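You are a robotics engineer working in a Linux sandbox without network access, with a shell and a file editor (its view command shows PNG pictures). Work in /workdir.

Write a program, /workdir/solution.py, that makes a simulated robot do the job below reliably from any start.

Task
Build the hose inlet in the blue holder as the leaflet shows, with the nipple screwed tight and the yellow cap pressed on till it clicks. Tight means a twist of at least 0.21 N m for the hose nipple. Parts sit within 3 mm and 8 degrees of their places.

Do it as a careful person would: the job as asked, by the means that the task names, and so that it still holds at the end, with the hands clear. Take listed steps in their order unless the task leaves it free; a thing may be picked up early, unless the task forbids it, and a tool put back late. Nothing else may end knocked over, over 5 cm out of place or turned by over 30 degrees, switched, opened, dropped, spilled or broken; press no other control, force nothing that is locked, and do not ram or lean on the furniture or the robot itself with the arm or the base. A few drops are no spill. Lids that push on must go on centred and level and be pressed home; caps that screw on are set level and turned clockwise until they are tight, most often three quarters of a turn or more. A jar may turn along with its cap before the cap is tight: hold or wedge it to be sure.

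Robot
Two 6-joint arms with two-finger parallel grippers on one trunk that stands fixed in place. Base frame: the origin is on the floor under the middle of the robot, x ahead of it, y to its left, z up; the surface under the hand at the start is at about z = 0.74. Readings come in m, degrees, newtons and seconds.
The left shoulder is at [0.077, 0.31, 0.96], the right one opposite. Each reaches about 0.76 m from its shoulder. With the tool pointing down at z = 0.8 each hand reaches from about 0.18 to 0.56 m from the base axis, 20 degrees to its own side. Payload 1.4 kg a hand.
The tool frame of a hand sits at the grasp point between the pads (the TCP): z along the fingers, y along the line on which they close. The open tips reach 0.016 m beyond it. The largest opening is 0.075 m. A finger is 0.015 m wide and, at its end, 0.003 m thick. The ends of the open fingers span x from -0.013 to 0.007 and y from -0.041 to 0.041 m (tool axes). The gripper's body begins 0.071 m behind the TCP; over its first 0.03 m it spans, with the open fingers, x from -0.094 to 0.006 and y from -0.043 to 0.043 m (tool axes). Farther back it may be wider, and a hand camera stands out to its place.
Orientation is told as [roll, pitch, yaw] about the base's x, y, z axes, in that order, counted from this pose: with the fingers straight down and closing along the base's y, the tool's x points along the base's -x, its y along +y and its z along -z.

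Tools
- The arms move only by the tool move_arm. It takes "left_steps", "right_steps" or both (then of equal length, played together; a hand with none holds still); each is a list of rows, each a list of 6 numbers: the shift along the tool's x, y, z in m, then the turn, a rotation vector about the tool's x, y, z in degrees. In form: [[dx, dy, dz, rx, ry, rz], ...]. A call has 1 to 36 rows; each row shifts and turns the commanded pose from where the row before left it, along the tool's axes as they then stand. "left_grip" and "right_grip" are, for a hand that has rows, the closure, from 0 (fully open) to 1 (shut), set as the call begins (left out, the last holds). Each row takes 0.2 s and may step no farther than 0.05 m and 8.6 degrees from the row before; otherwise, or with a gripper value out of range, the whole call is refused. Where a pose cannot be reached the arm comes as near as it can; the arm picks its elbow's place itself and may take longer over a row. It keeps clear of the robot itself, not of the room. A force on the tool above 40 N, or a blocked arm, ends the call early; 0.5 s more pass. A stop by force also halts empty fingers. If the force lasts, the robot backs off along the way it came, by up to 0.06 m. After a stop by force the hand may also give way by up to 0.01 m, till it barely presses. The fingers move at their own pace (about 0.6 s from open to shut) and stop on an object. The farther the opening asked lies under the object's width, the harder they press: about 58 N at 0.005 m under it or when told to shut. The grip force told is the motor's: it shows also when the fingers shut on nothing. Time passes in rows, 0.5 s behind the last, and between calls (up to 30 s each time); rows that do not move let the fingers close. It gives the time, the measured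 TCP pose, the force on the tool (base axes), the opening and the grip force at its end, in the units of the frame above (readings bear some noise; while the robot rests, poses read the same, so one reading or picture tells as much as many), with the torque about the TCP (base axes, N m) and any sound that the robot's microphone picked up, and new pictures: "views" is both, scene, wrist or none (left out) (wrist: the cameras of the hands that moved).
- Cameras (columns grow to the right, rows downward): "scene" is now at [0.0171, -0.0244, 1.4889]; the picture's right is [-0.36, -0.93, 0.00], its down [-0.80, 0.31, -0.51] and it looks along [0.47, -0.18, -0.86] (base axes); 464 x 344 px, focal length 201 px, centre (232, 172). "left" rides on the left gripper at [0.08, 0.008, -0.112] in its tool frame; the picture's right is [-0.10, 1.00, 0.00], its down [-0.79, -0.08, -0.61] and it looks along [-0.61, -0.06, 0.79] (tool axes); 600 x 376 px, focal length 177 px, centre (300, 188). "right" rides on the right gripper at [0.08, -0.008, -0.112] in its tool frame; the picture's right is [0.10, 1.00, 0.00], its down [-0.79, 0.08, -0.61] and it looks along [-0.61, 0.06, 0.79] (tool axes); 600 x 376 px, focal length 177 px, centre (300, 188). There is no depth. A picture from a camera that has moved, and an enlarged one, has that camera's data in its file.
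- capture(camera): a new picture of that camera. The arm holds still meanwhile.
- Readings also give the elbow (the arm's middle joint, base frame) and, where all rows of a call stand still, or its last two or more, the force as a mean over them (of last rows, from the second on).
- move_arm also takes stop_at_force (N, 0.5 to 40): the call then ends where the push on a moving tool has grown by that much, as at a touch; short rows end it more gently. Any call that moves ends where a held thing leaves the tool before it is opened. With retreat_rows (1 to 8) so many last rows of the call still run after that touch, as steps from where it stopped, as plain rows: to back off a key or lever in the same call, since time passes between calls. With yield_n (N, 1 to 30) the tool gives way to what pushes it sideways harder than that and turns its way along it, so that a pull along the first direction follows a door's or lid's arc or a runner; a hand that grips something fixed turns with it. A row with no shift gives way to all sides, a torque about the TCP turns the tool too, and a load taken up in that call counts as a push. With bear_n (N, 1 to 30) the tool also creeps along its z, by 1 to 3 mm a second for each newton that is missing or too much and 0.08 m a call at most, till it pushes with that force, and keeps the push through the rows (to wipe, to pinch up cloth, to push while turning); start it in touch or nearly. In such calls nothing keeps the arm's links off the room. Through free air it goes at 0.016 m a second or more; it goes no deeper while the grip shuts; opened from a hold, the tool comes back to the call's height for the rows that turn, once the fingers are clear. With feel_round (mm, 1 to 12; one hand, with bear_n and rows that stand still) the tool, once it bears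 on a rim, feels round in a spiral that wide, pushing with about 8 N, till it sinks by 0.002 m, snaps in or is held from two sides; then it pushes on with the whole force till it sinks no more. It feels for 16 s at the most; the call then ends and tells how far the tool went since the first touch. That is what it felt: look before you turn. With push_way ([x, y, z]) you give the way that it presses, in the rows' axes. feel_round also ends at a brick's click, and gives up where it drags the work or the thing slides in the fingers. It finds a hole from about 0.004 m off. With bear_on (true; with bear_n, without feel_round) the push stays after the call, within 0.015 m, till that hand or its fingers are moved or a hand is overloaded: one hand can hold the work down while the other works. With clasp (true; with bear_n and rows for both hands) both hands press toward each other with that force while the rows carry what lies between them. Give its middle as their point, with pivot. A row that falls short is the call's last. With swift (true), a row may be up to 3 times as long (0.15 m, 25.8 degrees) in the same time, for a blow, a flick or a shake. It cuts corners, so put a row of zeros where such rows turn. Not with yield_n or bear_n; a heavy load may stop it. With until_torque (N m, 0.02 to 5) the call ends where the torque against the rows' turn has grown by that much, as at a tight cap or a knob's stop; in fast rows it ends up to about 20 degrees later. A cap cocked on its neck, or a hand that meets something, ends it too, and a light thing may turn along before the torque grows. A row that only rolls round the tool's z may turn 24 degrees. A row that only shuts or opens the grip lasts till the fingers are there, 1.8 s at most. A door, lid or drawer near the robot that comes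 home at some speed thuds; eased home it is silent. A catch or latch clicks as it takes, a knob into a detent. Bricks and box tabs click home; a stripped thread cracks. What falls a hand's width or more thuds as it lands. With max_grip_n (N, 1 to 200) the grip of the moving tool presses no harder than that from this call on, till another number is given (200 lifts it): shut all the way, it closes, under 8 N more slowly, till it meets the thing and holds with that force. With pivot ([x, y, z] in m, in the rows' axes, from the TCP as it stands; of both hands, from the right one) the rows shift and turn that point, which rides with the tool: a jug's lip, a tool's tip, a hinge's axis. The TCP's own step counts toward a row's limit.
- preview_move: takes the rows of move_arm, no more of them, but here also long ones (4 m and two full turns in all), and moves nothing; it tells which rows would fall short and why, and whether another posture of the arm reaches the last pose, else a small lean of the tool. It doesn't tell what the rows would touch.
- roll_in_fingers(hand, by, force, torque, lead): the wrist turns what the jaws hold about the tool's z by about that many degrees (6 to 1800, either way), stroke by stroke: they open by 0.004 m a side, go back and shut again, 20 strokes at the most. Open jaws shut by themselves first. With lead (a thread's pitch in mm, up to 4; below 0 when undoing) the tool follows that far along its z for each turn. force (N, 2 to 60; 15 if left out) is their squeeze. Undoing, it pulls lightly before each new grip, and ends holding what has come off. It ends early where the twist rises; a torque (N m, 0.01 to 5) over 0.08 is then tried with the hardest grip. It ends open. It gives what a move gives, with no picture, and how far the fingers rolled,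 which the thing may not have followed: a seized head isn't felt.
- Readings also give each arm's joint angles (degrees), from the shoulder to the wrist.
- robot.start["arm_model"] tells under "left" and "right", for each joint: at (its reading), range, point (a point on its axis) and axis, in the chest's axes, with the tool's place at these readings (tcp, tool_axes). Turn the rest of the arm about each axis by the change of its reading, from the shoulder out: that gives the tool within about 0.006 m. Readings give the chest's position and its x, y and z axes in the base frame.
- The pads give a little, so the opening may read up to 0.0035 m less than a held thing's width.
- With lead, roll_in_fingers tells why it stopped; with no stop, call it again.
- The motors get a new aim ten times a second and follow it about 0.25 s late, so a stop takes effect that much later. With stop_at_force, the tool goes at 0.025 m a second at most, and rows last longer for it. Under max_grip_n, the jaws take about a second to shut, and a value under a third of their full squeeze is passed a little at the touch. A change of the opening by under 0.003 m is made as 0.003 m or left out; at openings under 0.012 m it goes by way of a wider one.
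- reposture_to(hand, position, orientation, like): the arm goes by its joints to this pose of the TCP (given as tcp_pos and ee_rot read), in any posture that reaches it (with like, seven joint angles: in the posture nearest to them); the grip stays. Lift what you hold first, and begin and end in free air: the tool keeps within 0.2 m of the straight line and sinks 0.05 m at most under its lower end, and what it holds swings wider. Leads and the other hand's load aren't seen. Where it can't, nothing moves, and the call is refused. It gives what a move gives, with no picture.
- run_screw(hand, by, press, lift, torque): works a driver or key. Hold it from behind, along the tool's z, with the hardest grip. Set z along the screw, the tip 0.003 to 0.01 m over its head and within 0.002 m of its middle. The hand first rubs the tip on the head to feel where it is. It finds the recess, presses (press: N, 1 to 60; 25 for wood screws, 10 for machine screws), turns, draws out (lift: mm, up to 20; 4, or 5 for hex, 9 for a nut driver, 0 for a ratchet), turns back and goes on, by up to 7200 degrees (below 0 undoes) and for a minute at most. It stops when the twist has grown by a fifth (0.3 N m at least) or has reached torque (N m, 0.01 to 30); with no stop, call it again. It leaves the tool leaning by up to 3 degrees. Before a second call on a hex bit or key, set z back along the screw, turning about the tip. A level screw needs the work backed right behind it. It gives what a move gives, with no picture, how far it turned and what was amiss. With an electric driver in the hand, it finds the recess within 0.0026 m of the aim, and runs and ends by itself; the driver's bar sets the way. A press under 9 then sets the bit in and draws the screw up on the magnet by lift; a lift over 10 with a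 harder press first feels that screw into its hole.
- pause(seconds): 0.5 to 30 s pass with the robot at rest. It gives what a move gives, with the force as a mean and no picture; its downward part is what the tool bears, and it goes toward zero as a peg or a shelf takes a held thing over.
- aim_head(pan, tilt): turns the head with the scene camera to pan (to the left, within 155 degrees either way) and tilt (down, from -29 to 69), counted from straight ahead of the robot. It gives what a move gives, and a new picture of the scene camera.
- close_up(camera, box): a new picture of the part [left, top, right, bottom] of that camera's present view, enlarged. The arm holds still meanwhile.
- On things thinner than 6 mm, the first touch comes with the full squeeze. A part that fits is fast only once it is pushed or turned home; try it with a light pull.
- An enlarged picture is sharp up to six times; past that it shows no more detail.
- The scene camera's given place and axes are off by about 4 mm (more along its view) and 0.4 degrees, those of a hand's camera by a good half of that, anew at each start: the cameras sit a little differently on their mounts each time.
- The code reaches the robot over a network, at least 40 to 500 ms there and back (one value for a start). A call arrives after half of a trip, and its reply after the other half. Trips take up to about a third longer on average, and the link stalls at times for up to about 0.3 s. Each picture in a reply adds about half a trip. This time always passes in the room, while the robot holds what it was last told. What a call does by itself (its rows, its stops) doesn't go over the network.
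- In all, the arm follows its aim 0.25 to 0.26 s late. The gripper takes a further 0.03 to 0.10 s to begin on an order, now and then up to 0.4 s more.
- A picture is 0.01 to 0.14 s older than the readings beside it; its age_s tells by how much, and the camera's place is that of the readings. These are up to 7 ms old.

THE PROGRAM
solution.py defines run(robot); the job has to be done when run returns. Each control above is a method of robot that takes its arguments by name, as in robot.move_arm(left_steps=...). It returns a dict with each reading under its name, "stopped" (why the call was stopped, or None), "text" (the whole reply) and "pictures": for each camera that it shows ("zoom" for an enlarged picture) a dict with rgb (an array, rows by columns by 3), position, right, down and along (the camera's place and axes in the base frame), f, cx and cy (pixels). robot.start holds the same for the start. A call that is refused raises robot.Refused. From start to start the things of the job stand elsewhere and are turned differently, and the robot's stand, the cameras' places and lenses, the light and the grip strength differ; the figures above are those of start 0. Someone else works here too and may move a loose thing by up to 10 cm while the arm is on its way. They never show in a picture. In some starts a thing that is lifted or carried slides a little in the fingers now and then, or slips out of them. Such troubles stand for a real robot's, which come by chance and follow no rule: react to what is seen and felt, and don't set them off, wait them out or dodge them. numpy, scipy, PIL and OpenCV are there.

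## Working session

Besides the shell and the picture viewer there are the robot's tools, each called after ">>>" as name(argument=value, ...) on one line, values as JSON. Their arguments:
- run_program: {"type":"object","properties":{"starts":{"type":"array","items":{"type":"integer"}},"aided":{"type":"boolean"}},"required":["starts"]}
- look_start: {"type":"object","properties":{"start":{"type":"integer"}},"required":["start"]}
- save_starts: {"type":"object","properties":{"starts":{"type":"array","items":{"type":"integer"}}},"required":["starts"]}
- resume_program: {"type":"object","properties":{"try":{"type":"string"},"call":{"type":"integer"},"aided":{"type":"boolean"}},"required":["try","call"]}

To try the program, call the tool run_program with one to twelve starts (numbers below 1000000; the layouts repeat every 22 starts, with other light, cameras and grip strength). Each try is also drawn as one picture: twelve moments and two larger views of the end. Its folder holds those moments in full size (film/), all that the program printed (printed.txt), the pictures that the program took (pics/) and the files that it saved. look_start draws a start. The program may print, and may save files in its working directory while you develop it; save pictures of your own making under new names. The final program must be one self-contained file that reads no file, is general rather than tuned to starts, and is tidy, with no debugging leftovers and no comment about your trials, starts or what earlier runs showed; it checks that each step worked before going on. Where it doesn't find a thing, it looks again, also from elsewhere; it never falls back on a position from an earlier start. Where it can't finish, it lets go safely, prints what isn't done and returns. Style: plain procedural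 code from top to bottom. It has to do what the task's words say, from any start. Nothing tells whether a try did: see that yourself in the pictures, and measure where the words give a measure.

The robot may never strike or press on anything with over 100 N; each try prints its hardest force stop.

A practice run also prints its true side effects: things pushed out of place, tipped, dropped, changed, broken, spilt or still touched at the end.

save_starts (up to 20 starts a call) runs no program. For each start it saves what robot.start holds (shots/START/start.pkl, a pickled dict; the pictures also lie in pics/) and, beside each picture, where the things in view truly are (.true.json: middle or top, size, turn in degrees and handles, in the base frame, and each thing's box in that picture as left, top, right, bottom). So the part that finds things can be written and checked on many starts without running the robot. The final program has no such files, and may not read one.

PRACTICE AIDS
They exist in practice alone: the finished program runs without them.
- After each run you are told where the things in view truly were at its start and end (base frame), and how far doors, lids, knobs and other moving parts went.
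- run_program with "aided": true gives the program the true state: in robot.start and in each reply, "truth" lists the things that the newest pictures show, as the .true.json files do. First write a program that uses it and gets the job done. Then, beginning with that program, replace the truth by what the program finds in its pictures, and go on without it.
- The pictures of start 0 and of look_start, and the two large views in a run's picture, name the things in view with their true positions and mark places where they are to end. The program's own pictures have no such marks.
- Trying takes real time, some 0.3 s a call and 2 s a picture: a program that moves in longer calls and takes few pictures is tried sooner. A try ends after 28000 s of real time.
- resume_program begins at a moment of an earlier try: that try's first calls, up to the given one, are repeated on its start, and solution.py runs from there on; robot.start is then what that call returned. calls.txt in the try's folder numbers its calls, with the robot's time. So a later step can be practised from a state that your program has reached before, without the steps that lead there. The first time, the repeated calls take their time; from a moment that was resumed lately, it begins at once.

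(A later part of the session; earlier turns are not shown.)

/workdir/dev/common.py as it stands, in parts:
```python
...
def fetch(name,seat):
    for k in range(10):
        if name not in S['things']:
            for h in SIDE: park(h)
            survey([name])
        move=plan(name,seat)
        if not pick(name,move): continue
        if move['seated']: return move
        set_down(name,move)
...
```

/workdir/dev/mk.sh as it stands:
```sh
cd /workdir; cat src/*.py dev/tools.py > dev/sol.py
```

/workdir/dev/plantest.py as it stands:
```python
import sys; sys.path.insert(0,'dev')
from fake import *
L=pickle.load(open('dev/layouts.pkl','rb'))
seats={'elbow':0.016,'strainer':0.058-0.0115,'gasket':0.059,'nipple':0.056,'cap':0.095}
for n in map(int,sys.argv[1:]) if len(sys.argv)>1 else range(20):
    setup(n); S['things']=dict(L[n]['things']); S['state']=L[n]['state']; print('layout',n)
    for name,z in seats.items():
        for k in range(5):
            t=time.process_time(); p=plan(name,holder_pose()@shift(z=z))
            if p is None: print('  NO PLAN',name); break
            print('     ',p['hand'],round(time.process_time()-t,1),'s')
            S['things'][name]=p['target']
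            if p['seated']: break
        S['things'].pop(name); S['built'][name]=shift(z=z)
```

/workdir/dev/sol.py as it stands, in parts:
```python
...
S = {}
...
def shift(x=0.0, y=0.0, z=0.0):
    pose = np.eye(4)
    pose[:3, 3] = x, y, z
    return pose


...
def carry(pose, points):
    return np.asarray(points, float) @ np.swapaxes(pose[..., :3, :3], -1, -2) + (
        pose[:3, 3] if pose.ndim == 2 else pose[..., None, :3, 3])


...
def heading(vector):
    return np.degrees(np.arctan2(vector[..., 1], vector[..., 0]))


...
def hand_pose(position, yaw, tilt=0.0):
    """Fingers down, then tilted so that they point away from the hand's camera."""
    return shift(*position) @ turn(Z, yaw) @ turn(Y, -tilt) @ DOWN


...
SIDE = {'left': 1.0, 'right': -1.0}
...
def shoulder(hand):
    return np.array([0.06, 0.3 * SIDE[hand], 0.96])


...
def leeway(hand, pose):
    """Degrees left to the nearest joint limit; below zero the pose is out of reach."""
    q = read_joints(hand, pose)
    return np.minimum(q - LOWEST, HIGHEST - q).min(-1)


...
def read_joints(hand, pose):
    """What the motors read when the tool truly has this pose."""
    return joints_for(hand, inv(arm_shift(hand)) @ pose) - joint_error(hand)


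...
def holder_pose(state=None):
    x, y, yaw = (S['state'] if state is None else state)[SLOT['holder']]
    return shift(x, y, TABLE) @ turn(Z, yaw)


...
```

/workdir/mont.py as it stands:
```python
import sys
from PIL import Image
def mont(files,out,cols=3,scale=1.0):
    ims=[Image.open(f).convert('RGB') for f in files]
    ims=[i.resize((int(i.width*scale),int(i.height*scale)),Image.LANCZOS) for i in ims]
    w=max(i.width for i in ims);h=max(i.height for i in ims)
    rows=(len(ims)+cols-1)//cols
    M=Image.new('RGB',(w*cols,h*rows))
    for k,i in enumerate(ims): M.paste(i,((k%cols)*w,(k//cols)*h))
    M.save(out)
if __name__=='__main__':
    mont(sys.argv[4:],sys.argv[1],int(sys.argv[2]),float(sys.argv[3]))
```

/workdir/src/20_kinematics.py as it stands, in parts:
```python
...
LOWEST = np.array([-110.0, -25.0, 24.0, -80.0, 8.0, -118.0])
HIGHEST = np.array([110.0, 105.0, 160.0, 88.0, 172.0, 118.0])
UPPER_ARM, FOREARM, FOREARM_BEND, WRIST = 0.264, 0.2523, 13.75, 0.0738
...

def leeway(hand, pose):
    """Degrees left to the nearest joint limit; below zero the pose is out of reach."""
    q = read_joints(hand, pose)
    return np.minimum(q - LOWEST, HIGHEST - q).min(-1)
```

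View /tmp/a.png

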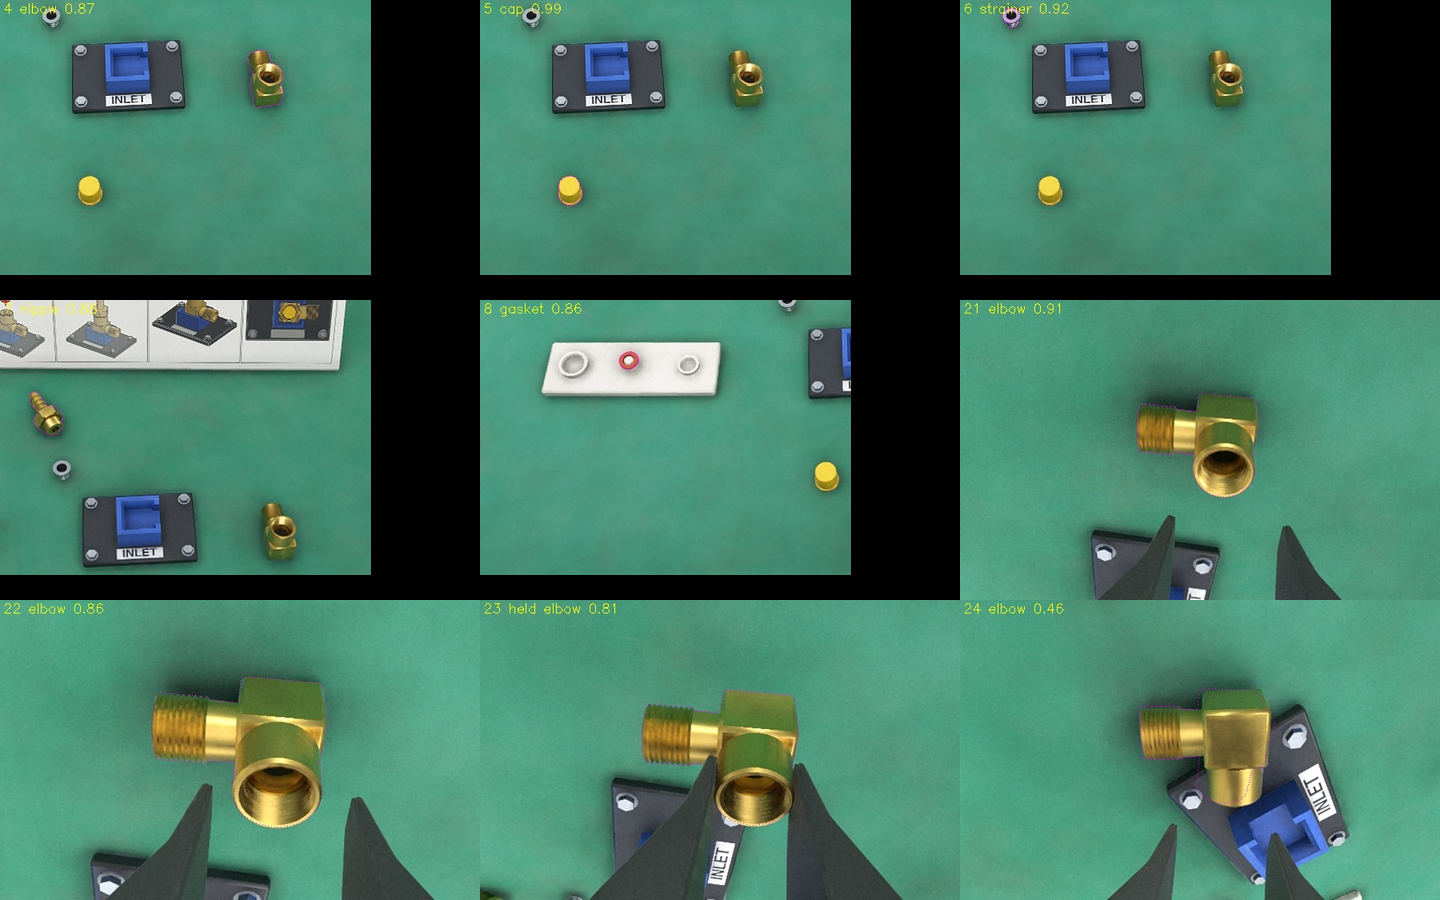

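```bash
cd /workdir && sh dev/mk.sh && cat > /tmp/t.py <<'E'
import sys; sys.path.insert(0,'dev')
from sol import *
D=pickle.load(open('runs/022_start0/log.pkl','rb')); S.update(D['S'])
f=[x for x in D['fits'] if x['n']==26][0]
print(D['log'][50][2]['right_joint angles'], read_joints('right',f['tool']))
held=inv(f['tool'])@f['pose']; t=f['holder']@shift(z=0.052)@inv(held); print(read_joints('right',t))
L=pickle.load(open('dev/layouts.pkl','rb'))
for n in range(20):
    S['state']=L[n]['state']; h=holder_pose(); lf=L[n]['things']['leaflet']
    out=[]
    for hand in SIDE:
        az=heading(h[:3,3]-shoulder(hand))
        ys=np.arange(-120,121,10)
        for tilt in (0,):
            P=np.array([hand_pose(h[:3,3]+[0,0,0.10],az+y,tilt) for y in ys]); ok=leeway(hand,P)>3
            out.append((int(ys[ok].min()),int(ys[ok].max()),int(ok.sum())) if ok.any() else None)
    print(n,h[:2,3].round(3),round(S['state'][2]),'leaf',carry(inv(lf),h[:3,3]).round(3)[:2],out)
E
python /tmp/t.py
```

```text
[29.9, 67.6, 0.0, 31.7, 77.9, 79.4, -59.0] [ 29.751  67.835  31.865  78.104  79.39  -58.899]
[ 30.653  76.319  14.025  87.876  82.662 -53.595]
0 [ 0.503 -0.057] -90 leaf [ 0.104 -0.221] [None, (-110, 110, 8)]
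1 [0.448 0.002] -90 leaf [-0.004 -0.199] [(-110, 110, 14), (-110, 110, 12)]
2 [ 0.448 -0.002] -90 leaf [-0.063 -0.237] [(-110, 110, 12), (-110, 110, 12)]
3 [ 0.559 -0.098] -90 leaf [ 0.026 -0.238] [None, None]
4 [0.447 0.055] -90 leaf [-0.023 -0.193] [(-110, 110, 23), (-110, 110, 2)]
5 [0.506 0.004] -90 leaf [-0.003 -0.233] [None, None]
6 [ 0.448 -0.056] -90 leaf [-0.031 -0.145] [(-110, 110, 2), (-110, 110, 23)]
7 [ 0.505 -0.043] -90 leaf [-0.08  -0.109] [None, (-110, 110, 6)]
8 [ 0.502 -0.05 ] -90 leaf [-0.132 -0.19 ] [None, (-110, 110, 8)]
9 [ 0.494 -0.04 ] -90 leaf [-0.004 -0.218] [None, (-110, 110, 8)]
10 [ 0.461 -0.152] -90 leaf [ 0.039 -0.212] [None, (-120, 120, 25)]
11 [ 0.502 -0.101] -89 leaf [ 0.067 -0.213] [None, (-110, 110, 14)]
12 [ 0.463 -0.152] -90 leaf [-0.136 -0.182] [None, (-120, 120, 25)]
13 [ 0.45  -0.053] -90 leaf [-0.037 -0.172] [(-110, 110, 2), (-110, 110, 23)]
14 [0.457 0.05 ] -90 leaf [ 0.173 -0.157] [(-110, 110, 23), (-110, 110, 2)]
15 [0.452 0.051] -90 leaf [-0.094 -0.167] [(-110, 110, 23), (-110, 110, 2)]
16 [ 0.45 -0.15] -89 leaf [ 0.002 -0.225] [None, (-120, 120, 25)]
17 [ 0.5   -0.152] -90 leaf [-0.052 -0.218] [None, (-110, 110, 23)]
18 [ 0.542 -0.095] -89 leaf [ 0.097 -0.196] [None, (-110, 110, 4)]
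19 [ 0.46  -0.107] -90 leaf [ 0.    -0.227] [None, (-120, 120, 25)]
```

```bash
cd /workdir && python - <<'E'
p='src/20_kinematics.py'; s=open(p).read()
a=s.index('def leeway')
s=s[:a]+'''def leeway(hand, pose):
    """Degrees left to the nearest joint limit, with 2.5 mm of spare reach as one; below zero: out of reach."""
    q = read_joints(hand, pose)
    reach, most = ((UPPER_ARM + FOREARM) * np.cos(np.radians(bend - FOREARM_BEND) / 2)
                   for bend in (q[..., 2], LOWEST[2]))
    return np.minimum(np.minimum(q - LOWEST, HIGHEST - q).min(-1), (most - reach) / 0.0025)


'''
open(p,'w').write(s)
E
sh dev/mk.sh; timeout 560 python dev/plantest.py 0 3 5 7 18 12 2>&1 | cut -c1-160
```

```text
layout 0
  plan elbow cost 0.9 st 1/2 slant 0 from [ 0.305 -0.148  0.782] tilt 0 to [ 0.502 -0.056  0.8  ] tilt 0
      right 0.7 s
  plan strainer cost 0.7 st 1/2 slant 15 from [ 0.518 -0.16   0.766] tilt 15 to [ 0.503 -0.057  0.813] tilt 15
      right 1.1 s
  plan gasket cost 2.7 st 1/5 slant 25 from [0.455 0.173 0.774] tilt 25 to [ 0.501 -0.055  0.814] tilt 25
      left 1.5 s
  plan nipple cost 6.7 st 2/77 slant -50 from [ 0.433 -0.053  0.761] tilt 41 to [ 0.362 -0.188  0.778] tilt 50
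      right 10.9 s
  plan nipple cost 0.8 st 1/2 slant 15 from [ 0.36  -0.182  0.782] tilt 15 to [ 0.502 -0.058  0.838] tilt 15
      right 0.8 s
  plan cap cost 2.4 st 1/5 slant 25 from [0.524 0.041 0.76 ] tilt 25 to [ 0.5   -0.059  0.855] tilt 25
      right 1.5 s
layout 3
  plan elbow cost 5.7 st 1/38 slant 40 from [ 0.658 -0.138  0.782] tilt 40 to [ 0.555 -0.094  0.798] tilt 40
      right 9.0 s
  plan strainer cost 1.4 st 1/2 slant 20 from [ 0.47  -0.11   0.766] tilt 20 to [ 0.558 -0.099  0.813] tilt 20
      right 1.0 s
  plan gasket cost 2.2 st 1/5 slant 25 from [0.441 0.069 0.775] tilt 25 to [ 0.557 -0.099  0.814] tilt 25
      right 1.5 s
  plan nipple cost 13.8 st 56/77 slant -90 from [0.515 0.087 0.767] tilt 16 to [0.36  0.156 0.763] tilt 0
      left 10.1 s
  plan nipple cost 6.6 st 27/77 slant 50 from [0.36  0.193 0.76 ] tilt 40 to [ 0.34  -0.053  0.779] tilt 50
      left 10.5 s
  plan nipple cost 1.5 st 1/2 slant 20 from [ 0.341 -0.062  0.782] tilt 20 to [ 0.557 -0.099  0.838] tilt 20
      right 1.4 s
  plan cap cost 1.6 st 1/2 slant 25 from [ 0.504 -0.228  0.76 ] tilt 25 to [ 0.556 -0.099  0.855] tilt 25
      right 0.4 s
layout 5
  plan elbow cost 2.0 st 1/2 slant 25 from [ 0.588 -0.169  0.782] tilt 25 to [0.502 0.004 0.799] tilt 25
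      right 0.6 s
  plan strainer cost 1.2 st 1/2 slant 20 from [0.492 0.11  0.767] tilt 20 to [0.504 0.005 0.813] tilt 20
      left 1.0 s
  plan gasket cost 1.7 st 1/2 slant 20 from [0.455 0.224 0.775] tilt 20 to [0.504 0.005 0.814] tilt 20
      left 0.5 s
  plan nipple cost 6.5 st 27/77 slant -40 from [ 0.597 -0.067  0.759] tilt 50 to [ 0.364 -0.006  0.779] tilt 40
      right 11.1 s
  plan nipple cost 1.4 st 1/2 slant 20 from [0.359 0.002 0.782] tilt 20 to [0.503 0.006 0.838] tilt 20
      left 1.6 s
  plan cap cost 1.6 st 1/2 slant 25 from [ 0.474 -0.247  0.76 ] tilt 25 to [0.503 0.003 0.855] tilt 25
      right 0.2 s
layout 7
  plan elbow cost 1.0 st 1/2 slant 15 from [ 0.412 -0.327  0.785] tilt 15 to [ 0.503 -0.044  0.8  ] tilt 15
      right 0.6 s
  plan strainer cost 0.9 st 1/2 slant 15 from [0.338 0.029 0.767] tilt 15 to [ 0.505 -0.044  0.813] tilt 15
      right 0.5 s
  plan gasket cost 2.4 st 1/5 slant 25 from [0.529 0.139 0.775] tilt 25 to [ 0.503 -0.042  0.814] tilt 25
      left 1.3 s
  plan nipple cost 6.5 st 27/77 slant -45 from [0.614 0.163 0.762] tilt 45 to [0.364 0.007 0.778] tilt 45
      left 9.3 s
  plan nipple cost 0.9 st 1/2 slant 20 from [ 0.359 -0.002  0.782] tilt 20 to [ 0.503 -0.045  0.838] tilt 20
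      right 1.6 s
  plan cap cost 1.0 st 1/2 slant 20 from [ 0.501 -0.263  0.761] tilt 20 to [ 0.503 -0.045  0.856] tilt 20
      right 0.3 s
layout 18
  plan elbow cost 1.4 st 1/2 slant 0 from [ 0.438 -0.085  0.784] tilt 0 to [ 0.541 -0.094  0.8  ] tilt 0
      right 0.9 s
  plan strainer cost 1.2 st 1/2 slant 20 from [ 0.495 -0.161  0.767] tilt 20 to [ 0.541 -0.095  0.813] tilt 20
      right 0.9 s
  plan gasket cost 1.9 st 1/2 slant 20 from [0.439 0.075 0.775] tilt 20 to [ 0.541 -0.095  0.814] tilt 20
      right 0.5 s
  plan nipple cost 9.1 st 2/77 slant -40 from [ 0.663 -0.016  0.76 ] tilt 55 to [ 0.362 -0.187  0.779] tilt 40
      right 10.4 s
  plan nipple cost 1.1 st 1/2 slant 20 from [ 0.36  -0.182  0.782] tilt 20 to [ 0.539 -0.095  0.838] tilt 20
      right 0.6 s
  plan cap cost 1.2 st 1/2 slant 20 from [ 0.538 -0.338  0.761] tilt 20 to [ 0.539 -0.095  0.856] tilt 20
      right 0.1 s
layout 12
  plan elbow cost 0.3 st 1/2 slant 5 from [ 0.313 -0.2    0.784] tilt 5 to [ 0.463 -0.152  0.8  ] tilt 5
      right 0.9 s
  plan strainer cost 2.1 st 1/5 slant 25 from [ 0.574 -0.058  0.767] tilt 25 to [ 0.461 -0.151  0.813] tilt 25
      right 1.9 s
  plan gasket cost 0.6 st 1/2 slant 10 from [0.361 0.033 0.775] tilt 10 to [ 0.463 -0.152  0.814] tilt 10
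      right 1.0 s
  plan nipple cost 5.7 st 2/77 slant -50 from [ 0.396 -0.175  0.76 ] tilt 40 to [ 0.342 -0.188  0.778] tilt 50
      right 16.3 s
  plan nipple cost 0.1 st 1/2 slant 5 from [ 0.34  -0.18   0.782] tilt 5 to [ 0.463 -0.152  0.838] tilt 5
      right 2.3 s
  plan cap cost 0.2 st 1/2 slant 5 from [ 0.404 -0.394  0.761] tilt 5 to [ 0.463 -0.152  0.856] tilt 5
      right 0.3 s
```

```bash
cd /workdir && sed -i 's/for k in range(10):/for k in range(7):/' dev/common.py && cat src/*.py dev/tools.py dev/common.py dev/exp9.py > solution.py
```

```text
(no output)
```

>>> run_program(starts=[2,19])

```text
start 2: the program ran to its end; ended at 657 s after 519 calls; force stops 0; side effects: none; picture: runs/024_start2/film.png
truly, at the start (base frame, m): inlet elbow middle [0.512, -0.115, 0.761], turned 78.0 degrees; mesh strainer middle [0.571, -0.092, 0.747], turned 23.0 degrees; fibre gasket middle [0.354, 0.09, 0.761], turned -91.0 degrees; hose nipple middle [0.574, 0.178, 0.753], turned 48.0 degrees; dust cap middle [0.6, -0.017, 0.75], turned -152.0 degrees; inlet parts board middle [0.354, 0.09, 0.751], turned -91.0 degrees
truly, at the end (base frame, m): inlet elbow middle [0.45, -0.012, 0.781], turned -92.0 degrees; mesh strainer middle [0.451, 0.0, 0.783], turned 30.0 degrees; fibre gasket middle [0.45, 0.0, 0.792], turned -14.0 degrees; hose nipple middle [0.45, 0.0, 0.825], turned 136.0 degrees; inlet parts board middle [0.354, 0.09, 0.751], turned -91.0 degrees; leaflet middle [0.773, -0.085, 0.873], turned -95.0 degrees
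1  2.2 -0.1 -0.   0. ] lead [ 0.2 -1.9  1.  -0.4  0.   0.2] F [0.0, 1.0, -0.2] M [0.0, -0.03, -0.02] gap 0.0116 grip 36.6
  [136] c486 holder left q=0.98 [ 0.1 -0.   0.  -0.1  0.1  0. ]
  [137] c487 held nipple left q=0.95 [ 0.   0.1  0.  -0.1  0.1 -0.4]
  [138] c488 built elbow left q=0.71 [-0.2 -0.1 20.   0.   0.  -0.1]
  c488 line_up 0.004: off [ 0.5 -0.1 18.1 -0.1  0.1  0. ] lead [ 0.2 -1.9  1.  -0.4  0.   0.2] F [0.0, 1.0, -0.2] M [0.0, -0.03, -0.02] gap 0.0116 grip 36.6
  [139] c498 holder left q=0.98 [ 0.6 -0.4  0.5 -0.1 -0.1 -0. ]
  [140] c499 held nipple left q=0.94 [-0.1  0.   0.  -0.1 -0.1 -0.4]
  [141] c500 built elbow left q=0.75 [-0.3 -0.1 20.  -0.   0.  -0.4]
  c500 line_up 0.004: off [ 0.3  0.5 -0.5  0.1 -0.2  0. ] lead [ 0.7 -2.7  4.8 -0.4 -0.4 -0. ] F [-1.4, 1.0, -0.1] M [0.0, -0.01, 0.0] gap 0.0116 grip 37.1
STATE nipple_above call 500
  c502 d1: off [ 1.2 -0.5  2.6 -0.2 -0.5  0.2] lead [-0.5 -2.2 -0.1 -0.1  0.2 -0.2] F [-0.1, 0.1, -1.0] M [0.01, -0.01, -0.02] gap 0.0116 grip 36.5
  c504 d3: off [ 0.2 -0.1 -2.4  0.1  0.1  0.1] lead [-0.5 -2.1  0.4 -0.3  0.1 -0.3] F [-0.8, 0.9, -0.7] M [0.0, 0.04, 0.01] gap 0.0116 grip 36.5
  c506 d5: off [-0.4  0.1 -4.   0.1  0.2  0.1] lead [ 0.1 -2.4  0.2 -0.3 -0.1 -0.3] F [0.1, 0.0, 0.4] M [-0.01, 0.02, 0.01] gap 0.0116 grip 36.3
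  c508 d7: off [-0.2  0.1 -4.3  0.1  0.1  0.1] lead [ 0.3 -2.5 -2.7 -0.3 -0.1 -0.3] F [-1.0, 0.2, 1.8] M [0.04, 0.02, 0.01] gap 0.0116 grip 36.4
  [142] c509 held nipple left q=0.78 [ 0.2 -0.7 -0.   0.2  0.4 -0.8]
  c510 a-15: off [-0.4  0.7 -4.5 -0.4 -0.   0.4] lead [ 0.4 -0.8 -3.6  0.4  0.  -0.4] F [-1.6, 0.3, 0.0] M [0.02, 0.05, 0.04] gap 0.0116 grip 36.5
  c511 a-30: off [-0.4  0.6 -4.7 -0.4  0.1  0.6] lead [ 0.4 -0.7 -3.3  0.4 -0.1 -0.6] F [-4.9, 2.8, -0.3] M [-0.02, 0.04, 0.08] gap 0.0116 grip 36.9
  c512 a-45: off [ 0.1  0.2 -4.  -0.7  0.   0.5] lead [-0.1 -0.3 -4.1  0.7 -0.  -0.5] F [0.2, -0.6, 0.7] M [0.07, 0.05, 0.03] gap 0.0116 grip 37.0
  c513 a-60: off [ 1.6  0.4 -3.6 -0.7  0.1  0.5] lead [-1.6 -0.5 -4.5  0.7 -0.1 -0.5] F [5.2, -4.0, 1.5] M [0.09, 0.08, 0.03] gap 0.0116 grip 36.5
  c514 a-75: off [ 0.6 -0.3 -3.5 -0.8 -0.2  0.5] lead [-0.6  0.2 -4.7  0.8  0.2 -0.5] F [1.8, -1.7, 2.2] M [0.04, 0.05, 0.03] gap 0.0116 grip 36.3
  c515 a-90: off [ 0.3 -0.8 -3.7 -0.9 -0.3  0.5] lead [-0.4  0.8 -4.6  0.9  0.3 -0.5] F [2.6, -2.2, 2.4] M [0.01, 0.08, 0.1] gap 0.0116 grip 36.4
  [143] c518 holder left q=0.91 [ 0.2 -1.6  0.2  0.1  0.  -0.1]
STATE nipple_in call 519
cpu 68.4

start 19: the program crashed; ended at 157 s after 186 calls; force stops 0; side effects: none; picture: runs/024_start19/film.png
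truly, at the start (base frame, m): inlet elbow middle [0.545, -0.437, 0.761], turned 146.0 degrees; mesh strainer middle [0.402, 0.012, 0.747], turned 90.0 degrees; hose nipple middle [0.386, 0.109, 0.753], turned -106.0 degrees; dust cap middle [0.545, -0.134, 0.75], turned -175.0 degrees
truly, at the end (base frame, m): inlet elbow middle [0.464, -0.42, 0.761], turned -27.0 degrees; mesh strainer middle [0.402, 0.012, 0.747], turned 90.0 degrees; hose nipple middle [0.386, 0.109, 0.753], turned -106.0 degrees; dust cap middle [0.545, -0.134, 0.75], turned -175.0 degrees; supply pack middle [0.84, -0.58, 0.77], turned -93.0 degrees
 0.1  0.1]
  [20] c41 holder right q=0.99 [ 0.7 -1.3 -0.3 -0.   0.  -0.3]
  plan elbow cost 1.0 st 1/2 slant 20 from [ 0.563 -0.45   0.782] tilt 20 to [ 0.454 -0.104  0.804] tilt 20
  [21] c45 elbow right q=0.96 [-6.5  2.3  1.5 -0.2  0.4  0.1]
  plan elbow cost 0.9 st 1/2 slant 15 from [ 0.558 -0.448  0.784] tilt 15 to [ 0.453 -0.103  0.804] tilt 15
  [22] c48 elbow right q=0.95 [-0.1  0.   0.2 -0.2  0.1 -0. ]
  [23] c52 elbow right q=0.91 [-0.7 -1.2  1.2 -0.6  0.3  0. ]
  c55 at grip: off [-0.1  0.4 -0.4  0.1  0.2  0.2] lead [-1.8 -1.5 -2.5  0.2  0.3 -0.2] F [-1.5, 0.4, 0.2] M [-0.01, -0.01, -0.05] gap 0.0381 grip 0.1
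  c56 gripped: off [-0.8  0.9 -2.5  0.2  0.6  0.1] lead [-1.  -1.9 -0.4  0.1 -0.1 -0.1] F [-6.8, 1.8, -0.2] M [-0.02, -0.05, -0.01] gap 0.0252 grip 26.1
  [24] c60 held elbow right q=0.27 [ 3.1 -0.   0.1 -0.3  1.3 -1.8]
  plan elbow cost 0.2 st 1/2 slant 5 from [ 0.459 -0.419  0.784] tilt 5 to [ 0.453 -0.101  0.804] tilt 5
  [25] c90 elbow right q=0.34 [ 1.4  2.2 -0.2 -0.  -0.1 14.7]
  plan elbow cost 0.2 st 1/2 slant 5 from [ 0.475 -0.431  0.784] tilt 5 to [ 0.453 -0.101  0.804] tilt 5
  [26] c114 elbow right q=0.34 [ 3.8  4.3  0.   0.1 -0.  16.5]
  plan elbow cost 0.2 st 1/2 slant 5 from [ 0.459 -0.419  0.784] tilt 5 to [ 0.453 -0.101  0.804] tilt 5
  [27] c138 elbow right q=0.31 [ 1.8  2.  -0.1 -0.  -0.  13.8]
  plan elbow cost 0.2 st 1/2 slant 5 from [ 0.475 -0.431  0.784] tilt 5 to [ 0.453 -0.101  0.804] tilt 5
  [28] c162 elbow right q=0.35 [ 3.8  4.5 -0.   0.1 -0.  16.2]
  plan elbow cost 0.2 st 1/2 slant 5 from [ 0.475 -0.431  0.784] tilt 5 to [ 0.453 -0.101  0.804] tilt 5
  [29] c186 elbow right q=0.34 [ 3.7  4.2  0.  -0.   0.  15.7]
cpu 10.6
Traceback (most recent call last):
  File "solution.py", line 1392, in run
    def run(robot): dev_run(robot,main)
                    ~~~~~~~^^^^^^^^^^^^
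  File "solution.py", line 1321, in dev_run
    try: main(Log(robot))
         ~~~~^^^^^^^^^^^^
  File "solution.py", line 1366, in main
    move,hand=bring('elbow',pocket,-0.012)
              ~~~~~^^^^^^^^^^^^^^^^^^^^^^^
  File "solution.py", line 1357, in bring
    move=fetch(name,base()@shift(z=dz)); hand=move['hand']
                                              ~~~~^^^^^^^^
TypeError: 'NoneType' object is not subscriptable
```

```bash
cd /workdir && grep -v "holder \|held \|built elbow\|line_up" runs/024_start2/printed.txt | cut -c1-170 | sed -n 12,80p; R=runs/024_start19; python mont.py /tmp/a.png 3 0.7 $R/fit_02[2-6].jpg $R/fit_004.jpg runs/024_start2/socket_*.png
```

```text
  [22] c40 elbow scene q=0.87 
  plan elbow cost 0.7 st 1/2 slant 5 from [ 0.46  -0.147  0.782] tilt 5 to [0.45  0.    0.804] tilt 5
  [23] c43 elbow right q=0.90 [-0.8 -1.4  0.  -0.2  0.   1.4]
  [24] c46 elbow right q=0.90 [ 0.  -0.3  0.3 -0.2 -0.1 -0.6]
  c48 at grip: off [-0.2 -0.5 -0.4 -0.   0.1  0.4] lead [-0.2  0.  -2.1 -0.1  0.1  0. ] F [-0.5, -0.2, 1.0] M [0.04, 0.01, -0.04] gap 0.038 grip 0.1
  c49 gripped: off [-0.6  0.6 -1.2  0.  -0.1  0.5] lead [ 0.2 -1.1 -1.2 -0.2  0.3 -0.1] F [-2.2, -1.8, 1.6] M [-0.01, 0.06, 0.0] gap 0.0246 grip 27.3
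LOST
  [26] c63 elbow scene q=0.88 
  plan elbow cost 5.5 st 51/146 slant -45 from [ 0.416 -0.173  0.758] tilt 45 to [ 0.313 -0.093  0.78 ] tilt 45
  [27] c66 elbow right q=0.92 [-1.8  2.1  0.3 -0.2 -0.2  2. ]
  [28] c69 elbow right q=0.95 [-0.3 -2.5  0.9  0.1  0.1 -1.7]
  c72 at grip: off [-0.3  0.2 -0.3 -0.2  0.1  0.3] lead [-0.4 -0.5 -1.4 -0.2  0.1 -0.4] F [-0.6, 0.6, 0.3] M [0.01, 0.09, 0.01] gap 0.038 grip 0.1
  c73 gripped: off [ 0.   0.2 -0.3 -0.1 -0.1  0.1] lead [-0.7 -0.5 -1.3 -0.3  0.2 -0.2] F [0.4, -0.3, 0.7] M [-0.01, -0.01, 0.0] gap 0.0252 grip 26.9
  c85 down: off [ 0.2  0.3  0.7  0.1  0.2 -0.3] lead [-0.4  1.  -2.8  0.3  0.2  0. ] F [-0.1, -1.2, 2.7] M [-0.1, 0.04, -0.01] gap 0.0252 grip 26.7
  [31] c91 elbow right q=0.92 [ 1.7 -1.1 -1.1  0.4  0.2  2.3]
  plan elbow cost 0.4 st 1/2 slant 5 from [ 0.311 -0.087  0.783] tilt 5 to [ 0.45  -0.     0.804] tilt 5
  [32] c96 elbow left q=0.95 [ 2.2  0.8  0.1  0.  -0.5 -0.1]
  [33] c99 elbow left q=0.95 [ 0.3  0.7  0.9 -0.2 -0.1  0.1]
  c107 at grip: off [-0.3 -0.2 -0.2  0.1 -0.1 -0. ] lead [ 5.4  0.4  2.3 -0.1 -0.1  0.3] F [2.5, -4.1, -1.1] M [-0.01, 0.05, -0.03] gap 0.038 grip 0.2
  c108 gripped: off [-1.1  1.1 -0.6  0.2  0.1 -0.1] lead [ 6.2 -0.9  2.8 -0.2 -0.3  0.4] F [-0.8, 1.3, -0.1] M [-0.04, 0.02, 0.02] gap 0.0246 grip 27.4
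  c161 d3: off [-0.5 -0.3 -3.2 -0.3 -0.1  0.1] lead [ 6.6 -0.2  7.5 -0.3 -0.7  0.4] F [1.5, -1.0, -0.8] M [0.03, 0.01, 0.01] gap 0.0246 grip 27.8
  c164 d8: off [ 0.8 -0.4 -6.  -0.3 -0.1  0.2] lead [ 5.7  1.1  2.1  0.1 -0.7  0.2] F [-1.4, -1.5, -0.3] M [0.03, 0.0, 0.05] gap 0.0246 grip 27.6
  c166 d14: off [  0.3  -0.7 -13.2  -0.1  -0.    0.1] lead [ 5.8  2.6  2.2  0.4 -0.7  0.1] F [0.9, -0.9, 0.1] M [0.0, 0.0, 0.0] gap 0.0246 grip 27.3
overlook True
  plan strainer cost 1.6 st 1/2 slant 25 from [ 0.565 -0.097  0.766] tilt 25 to [ 0.448 -0.001  0.821] tilt 25
  [51] c179 strainer right q=0.92 [ 4.4  3.3  0.8  0.  -0.5  2.3]
  plan strainer cost 1.7 st 1/2 slant 25 from [ 0.57  -0.093  0.767] tilt 25 to [ 0.448 -0.001  0.821] tilt 25
  [52] c182 strainer right q=0.90 [-0.2 -0.3  0.5  0.1 -0.3  3.1]
  [53] c185 strainer right q=0.86 [-0.5  0.4  0.2 -0.2 -0.3  1.7]
  c201 at grip: off [-0.3 -0.3  0.5 -0.4  0.2  0.2] lead [ 0.4 -2.2  1.  -0.2 -0.3 -0.2] F [0.1, -0.4, 0.0] M [0.02, 0.02, 0.01] gap 0.0312 grip 0.1
  c202 gripped: off [-0.1 -0.8  1.4 -0.6  0.1  0.1] lead [ 0.2 -1.7  0.1  0.  -0.3 -0.2] F [-1.6, 0.0, 1.1] M [-0.01, -0.01, 0.04] gap 0.0164 grip 11.0
overlook True
  plan gasket cost 0.8 st 1/2 slant 5 from [0.352 0.087 0.775] tilt 5 to [0.451 0.001 0.822] tilt 5
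  [81] c267 gasket left q=1.00 [ 2.7  2.2 -0.4  0.   0.3  0.3]
  [82] c270 gasket left q=1.00 [ 0.5  0.6  0.4 -0.   0.3  0.1]
  c276 at grip: off [-0.5  0.   0.6  0.  -0.2 -0. ] lead [ 3.3  1.3 -2.6  0.2  0.   0.4] F [-3.3, 1.6, 0.6] M [-0.02, 0.01, 0.02] gap 0.0306 grip 0.0
  c277 gripped: off [-0.9 -0.  -1.3  0.1 -0.2 -0.1] lead [ 3.7  1.4 -0.6  0.1  0.   0.5] F [0.8, -0.5, -0.5] M [-0.03, 0.01, 0.02] gap 0.0176 grip 7.3
STATE gasket_above call 304
overlook True
  plan nipple cost 8.7 st 38/77 slant 105 from [0.575 0.171 0.762] tilt 15 to [ 0.322 -0.084  0.763] tilt 15
  [113] c371 nipple left q=0.80 [  4.9   5.3   0.1  33.8 -31.    1.5]
  plan nipple cost 8.8 st 38/77 slant 105 from [0.58  0.177 0.763] tilt 16 to [ 0.322 -0.084  0.763] tilt 15
  [114] c374 nipple left q=0.88 [ 0.  -0.3  0.1  4.4 -4.   0.1]
  [115] c377 nipple left q=0.93 [-0.4 -0.1 -0.4  6.1 -5.6  0.1]
  c380 at grip: off [-0.2  0.6 -0.3  0.1  0.1  0.1] lead [ 3.1  2.1 -2.3 -0.2  0.1  0.4] F [-1.8, 0.4, -0.9] M [0.0, -0.02, -0.01] gap 0.0256 grip 0.0
  c381 gripped: off [-1.  -0.  -2.5  0.   0.3  0.1] lead [ 3.9  2.7 -0.  -0.  -0.1  0.4] F [0.4, -0.3, 0.9] M [-0.01, 0.0, -0.01] gap 0.0118 grip 31.3
  [116] c395 nipple scene q=0.83 
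  plan nipple cost 9.1 st 38/77 slant 105 from [0.591 0.155 0.762] tilt 21 to [ 0.322 -0.084  0.763] tilt 15
  [117] c398 nipple left q=0.96 [-0.2  1.   0.6  0.2  0.   1.5]
  [118] c401 nipple left q=0.89 [ 0.2  1.4 -0.2 -0.3 -0.1  0.2]
  c411 at grip: off [ 0.4  0.2  0.4  0.2 -0.1  0.2] lead [ 0.4 -0.4  3.1 -0.1 -0.2  0.1] F [-0.3, 0.7, -0.4] M [0.03, -0.01, -0.01] gap 0.026 grip 0.1
  c412 gripped: off [ 0.5  0.1  0.4  0.2 -0.1  0.1] lead [ 0.3 -0.3  3.  -0.1 -0.1  0.2] F [0.2, -0.5, 0.5] M [-0.02, 0.0, 0.0] gap 0.0118 grip 36.3
  c424 down: off [ 1.  -0.5 -0.3 -0.1 -0.2 -0.1] lead [-2.  -0.7 -1.5  0.2  0.4 -0.2] F [-0.3, 0.4, 2.2] M [0.02, -0.01, -0.02] gap 0.0118 grip 36.4
  [121] c431 nipple left q=0.91 [ -1.   -1.5  -0.1   8.6 -13.   -1. ]
  plan nipple cost 5.6 st 27/77 slant 50 from [ 0.325 -0.093  0.761] tilt 41 to [ 0.322 -0.087  0.779] tilt 50
  [122] c436 nipple right q=0.89 [-3.5  0.2 -2.1 -1.9 -0.1  0.2]
  [123] c439 nipple right q=0.82 [ 0.1  0.1 -0.1 -0.8  1.6 -0. ]
  c443 at grip: off [-0.1  0.1 -0.4  0.1  0.2  0. ] lead [ 3.8 -0.6  1.9 -0.3 -0.6 -0.3] F [-1.2, 0.2, 0.4] M [0.01, 0.01, -0.01] gap 0.0256 grip 0.2
  c444 gripped: off [ 0.7  0.5 -1.7 -0.1 -0.3  0.1] lead [ 3.1 -1.   3.3 -0.1 -0.1 -0.3] F [-0.4, -0.8, 0.4] M [0.0, 0.0, 0.01] gap 0.0118 grip 33.4
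  c454 down: off [-0.2 -0.6 -1.1 -0.4  0.1 -0. ] lead [ 2.4  0.6  3.9  0.8 -0.1 -0.5] F [-1.0, 0.6, 1.2] M [-0.04, -0.04, -0.02] gap 0.0118 grip 33.0
  [126] c460 nipple right q=0.94 [-0.   0.2 -1.2  0.2 -0.1  1.4]
  plan nipple cost 0.4 st 1/2 slant 5 from [ 0.32  -0.08   0.781] tilt 5 to [0.451 0.    0.842] tilt 5
  [127] c465 nipple left q=0.98 [ 1.1 -1.   0.2 -0.5  0.3 -0.2]
  [128] c468 nipple left q=0.96 [-0.5 -0.2  0.2 -0.4  0.3 -0.4]
  c472 at grip: off [ 0.1 -0.1 -0.3 -0.   0.   0. ] lead [-1.1 -0.8 -1.   0.3  0.2  0.1] F [-0.4, 1.0, -0.4] M [0.01, 0.0, -0.02] gap 0.0258 grip 0.0
  c473 gripped: off [ 0.6 -0.2 -0.2  0.2 -0.1  0.1] lead [-1.6 -0.7 -1.1 -0.   0.2 -0. ] F [0.1, -0.3, 0.1] M [-0.01, 0.0, -0.04] gap 0.0116 grip 36.7
STATE nipple_above call 500
  c502 d1: off [ 1.2 -0.5  2.6 -0.2 -0.5  0.2] lead [-0.5 -2.2 -0.1 -0.1  0.2 -0.2] F [-0.1, 0.1, -1.0] M [0.01, -0.01, -0.02] gap 0.0116 grip 36.5
  c504 d3: off [ 0.2 -0.1 -2.4  0.1  0.1  0.1] lead [-0.5 -2.1  0.4 -0.3  0.1 -0.3] F [-0.8, 0.9, -0.7] M [0.0, 0.04, 0.01] gap 0.0116 grip 36.5
```

View /tmp/a.png

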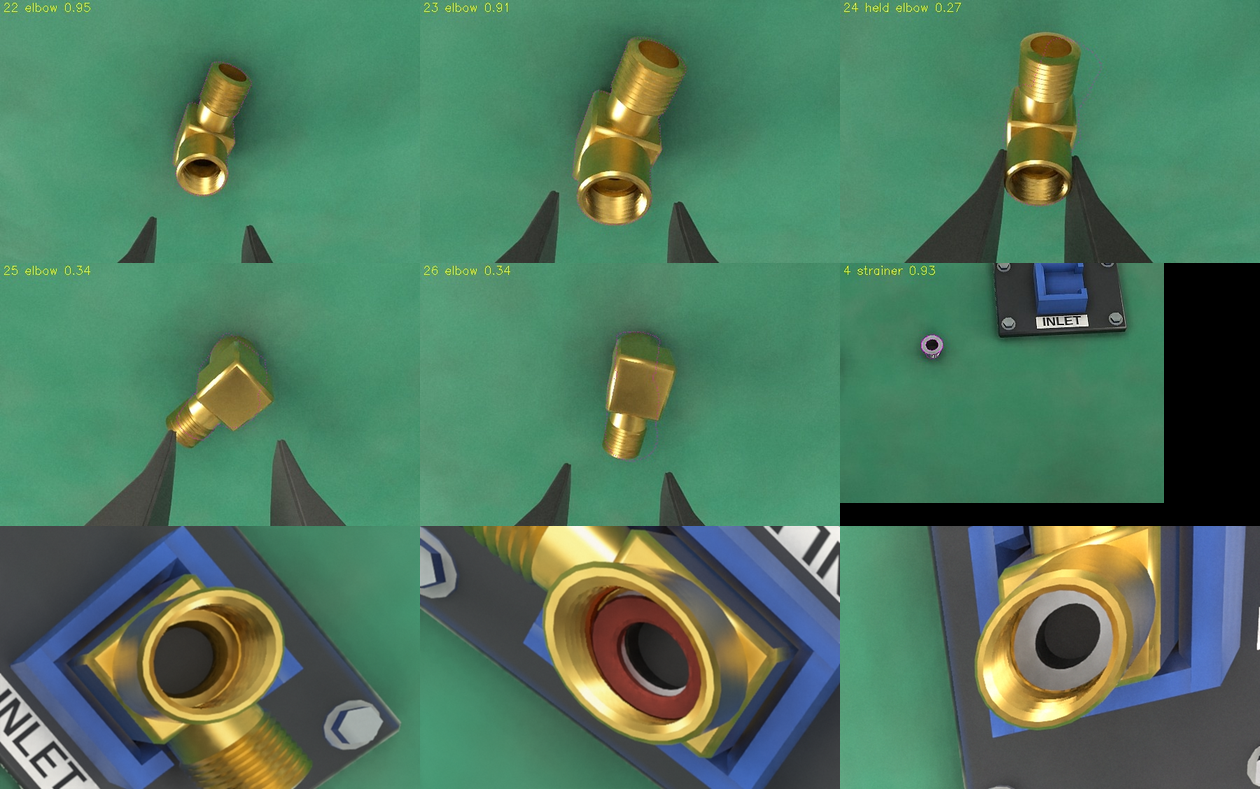

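```bash
cd /workdir && cat > dev/show.py <<'E'
import pickle,sys
D=pickle.load(open(f'runs/{sys.argv[1]}/log.pkl','rb')); hand=sys.argv[2]
off=int(sys.argv[5]) if len(sys.argv)>5 else 0
for i in range(int(sys.argv[3]),int(sys.argv[4])+1):
    n,k,r=D['log'][i-1-off]
    if hand+'_tcp_pos' in r:
        print(i,n,len(k.get(hand+'_steps',[])),{a:b for a,b in k.items() if 'steps' not in a},r['t'],r[hand+'_tcp_pos'],r[hand+'_ee_rot'],'F',r[hand+'_wrist_force'],'M',r[hand+'_moment'],r[hand+'_finger_gap'],r[hand+'_gripper_force'],(r['stopped'] or '')[:70])
    else: print(i,n)
E
python dev/show.py 024_start2 right 48 56; python dev/show.py 024_start2 left 380 387; grep -n "left the tool\|sound\|thud" runs/0*/printed.txt | cut -c1-200; R=runs/024_start2; python mont.py /tmp/a.png 3 0.7 $R/fit_02[4-7].jpg $R/fit_11[5-7].jpg $R/fit_14[23].jpg
```

```text
48 move_arm 1 {} 94.0 [0.4599, -0.1505, 0.7832] [-1.3, -3.4, -48.6] F [-0.5, -0.2, 1.0] M [0.04, 0.01, -0.04] 0.038 0.1 
49 move_arm 1 {'right_grip': 1.0, 'max_grip_n': 30} 95.4 [0.4595, -0.1494, 0.7823] [-1.1, -3.5, -48.5] F [-2.2, -1.8, 1.6] M [-0.01, 0.06, 0.0] 0.0246 27.3 
50 move_arm 2 {} 96.4 [0.4568, -0.1506, 0.783] [-1.7, -3.3, -48.5] F [0.0, 0.2, -1.4] M [-0.01, -0.01, 0.01] 0.0246 27.3 
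51 move_arm 2 {} 97.5 [0.4583, -0.1504, 0.7878] [-1.9, -3.1, -48.6] F [-2.0, 0.0, -2.0] M [0.02, -0.02, -0.01] 0.0246 27.8 
52 move_arm 8 {} 99.7 [0.4598, -0.1503, 0.8246] [-1.3, -3.5, -48.7] F [-1.6, -0.7, -2.0] M [-0.03, 0.0, 0.02] 0.0246 27.6 
53 close_up
54 move_arm 30 {} 104.2 [0.4393, -0.1075, 0.8347] [1.2, 0.6, 39.6] F [2.2, 0.8, 0.7] M [-0.04, 0.0, 0.01] 0.0 33.5 stopped in row 16 (right hand): the held thing left the tool; the comm
55 move_arm 15 {} 107.8 [0.4503, -0.0065, 0.8363] [1.8, -6.5, 133.7] F [-1.6, -1.4, 0.4] M [-0.01, 0.0, -0.04] 0.0 33.5 
56 move_arm 1 {'right_grip': 0.4933333333333333, 'max_grip_n': 200} 108.8 [0.4506, -0.0055, 0.836] [1.8, -6.7, 133.9] F [-0.1, -0.7, -0.1] M [-0.02, -0.02, -0.01] 0.038 0.1 
380 move_arm 1 {} 463.8 [0.5796, 0.1714, 0.7689] [1.3, -19.8, -43.4] F [-1.8, 0.4, -0.9] M [0.0, -0.02, -0.01] 0.0256 0.0 
381 move_arm 1 {'left_grip': 1.0, 'max_grip_n': 40} 465.5 [0.5788, 0.1708, 0.7666] [1.0, -19.7, -43.3] F [0.4, -0.3, 0.9] M [-0.01, 0.0, -0.01] 0.0118 31.3 
382 move_arm 2 {} 466.5 [0.5778, 0.1714, 0.7685] [0.8, -19.3, -43.2] F [2.2, -1.2, -1.4] M [-0.01, 0.0, 0.05] 0.0118 31.2 
383 move_arm 1 {} 467.4 [0.577, 0.1711, 0.7695] [0.8, -19.3, -43.3] F [2.1, -0.5, -1.5] M [0.0, 0.01, 0.0] 0.0118 31.6 
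384 move_arm 9 {} 470.1 [0.5826, 0.1699, 0.8187] [1.4, -20.4, -43.3] F [-2.3, 1.4, 0.4] M [0.04, 0.0, 0.03] 0.0 42.3 stopped in row 9 (left hand): the held thing left the tool; the comman
385 move_arm 1 {'left_grip': 0.6573333333333333, 'max_grip_n': 200} 471.2 [0.583, 0.1701, 0.8183] [1.4, -20.5, -43.3] F [0.4, 0.0, -0.2] M [0.01, 0.01, 0.0] 0.026 0.0 
386 move_arm 3 {} 472.4 [0.5816, 0.1701, 0.8273] [1.2, -20.1, -43.3] F [-2.0, 0.4, -0.3] M [0.01, -0.02, 0.03] 0.026 0.1 
387 move_arm 1 {} 473.3 [0.5838, 0.1695, 0.8347] [1.7, -20.7, -43.4] F [5.5, -0.6, -0.7] M [-0.03, 0.0, 0.0] 0.026 0.1 
runs/023_start1/printed.txt:27:  c55 move_arm stopped in row 15 (right hand): the held thing left the tool; the commanded pose is now the measured one ['stopped in row 15 (right hand): the held thing 
runs/024_start2/printed.txt:30:  c54 move_arm stopped in row 16 (right hand): the held thing left the tool; the commanded pose is now the measured one ['stopped in row 16 (right hand): the held thing 
runs/024_start2/printed.txt:171:  c384 move_arm stopped in row 9 (left hand): the held thing left the tool; the commanded pose is now the measured one ['stopped in row 9 (left hand): the held thing le
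```

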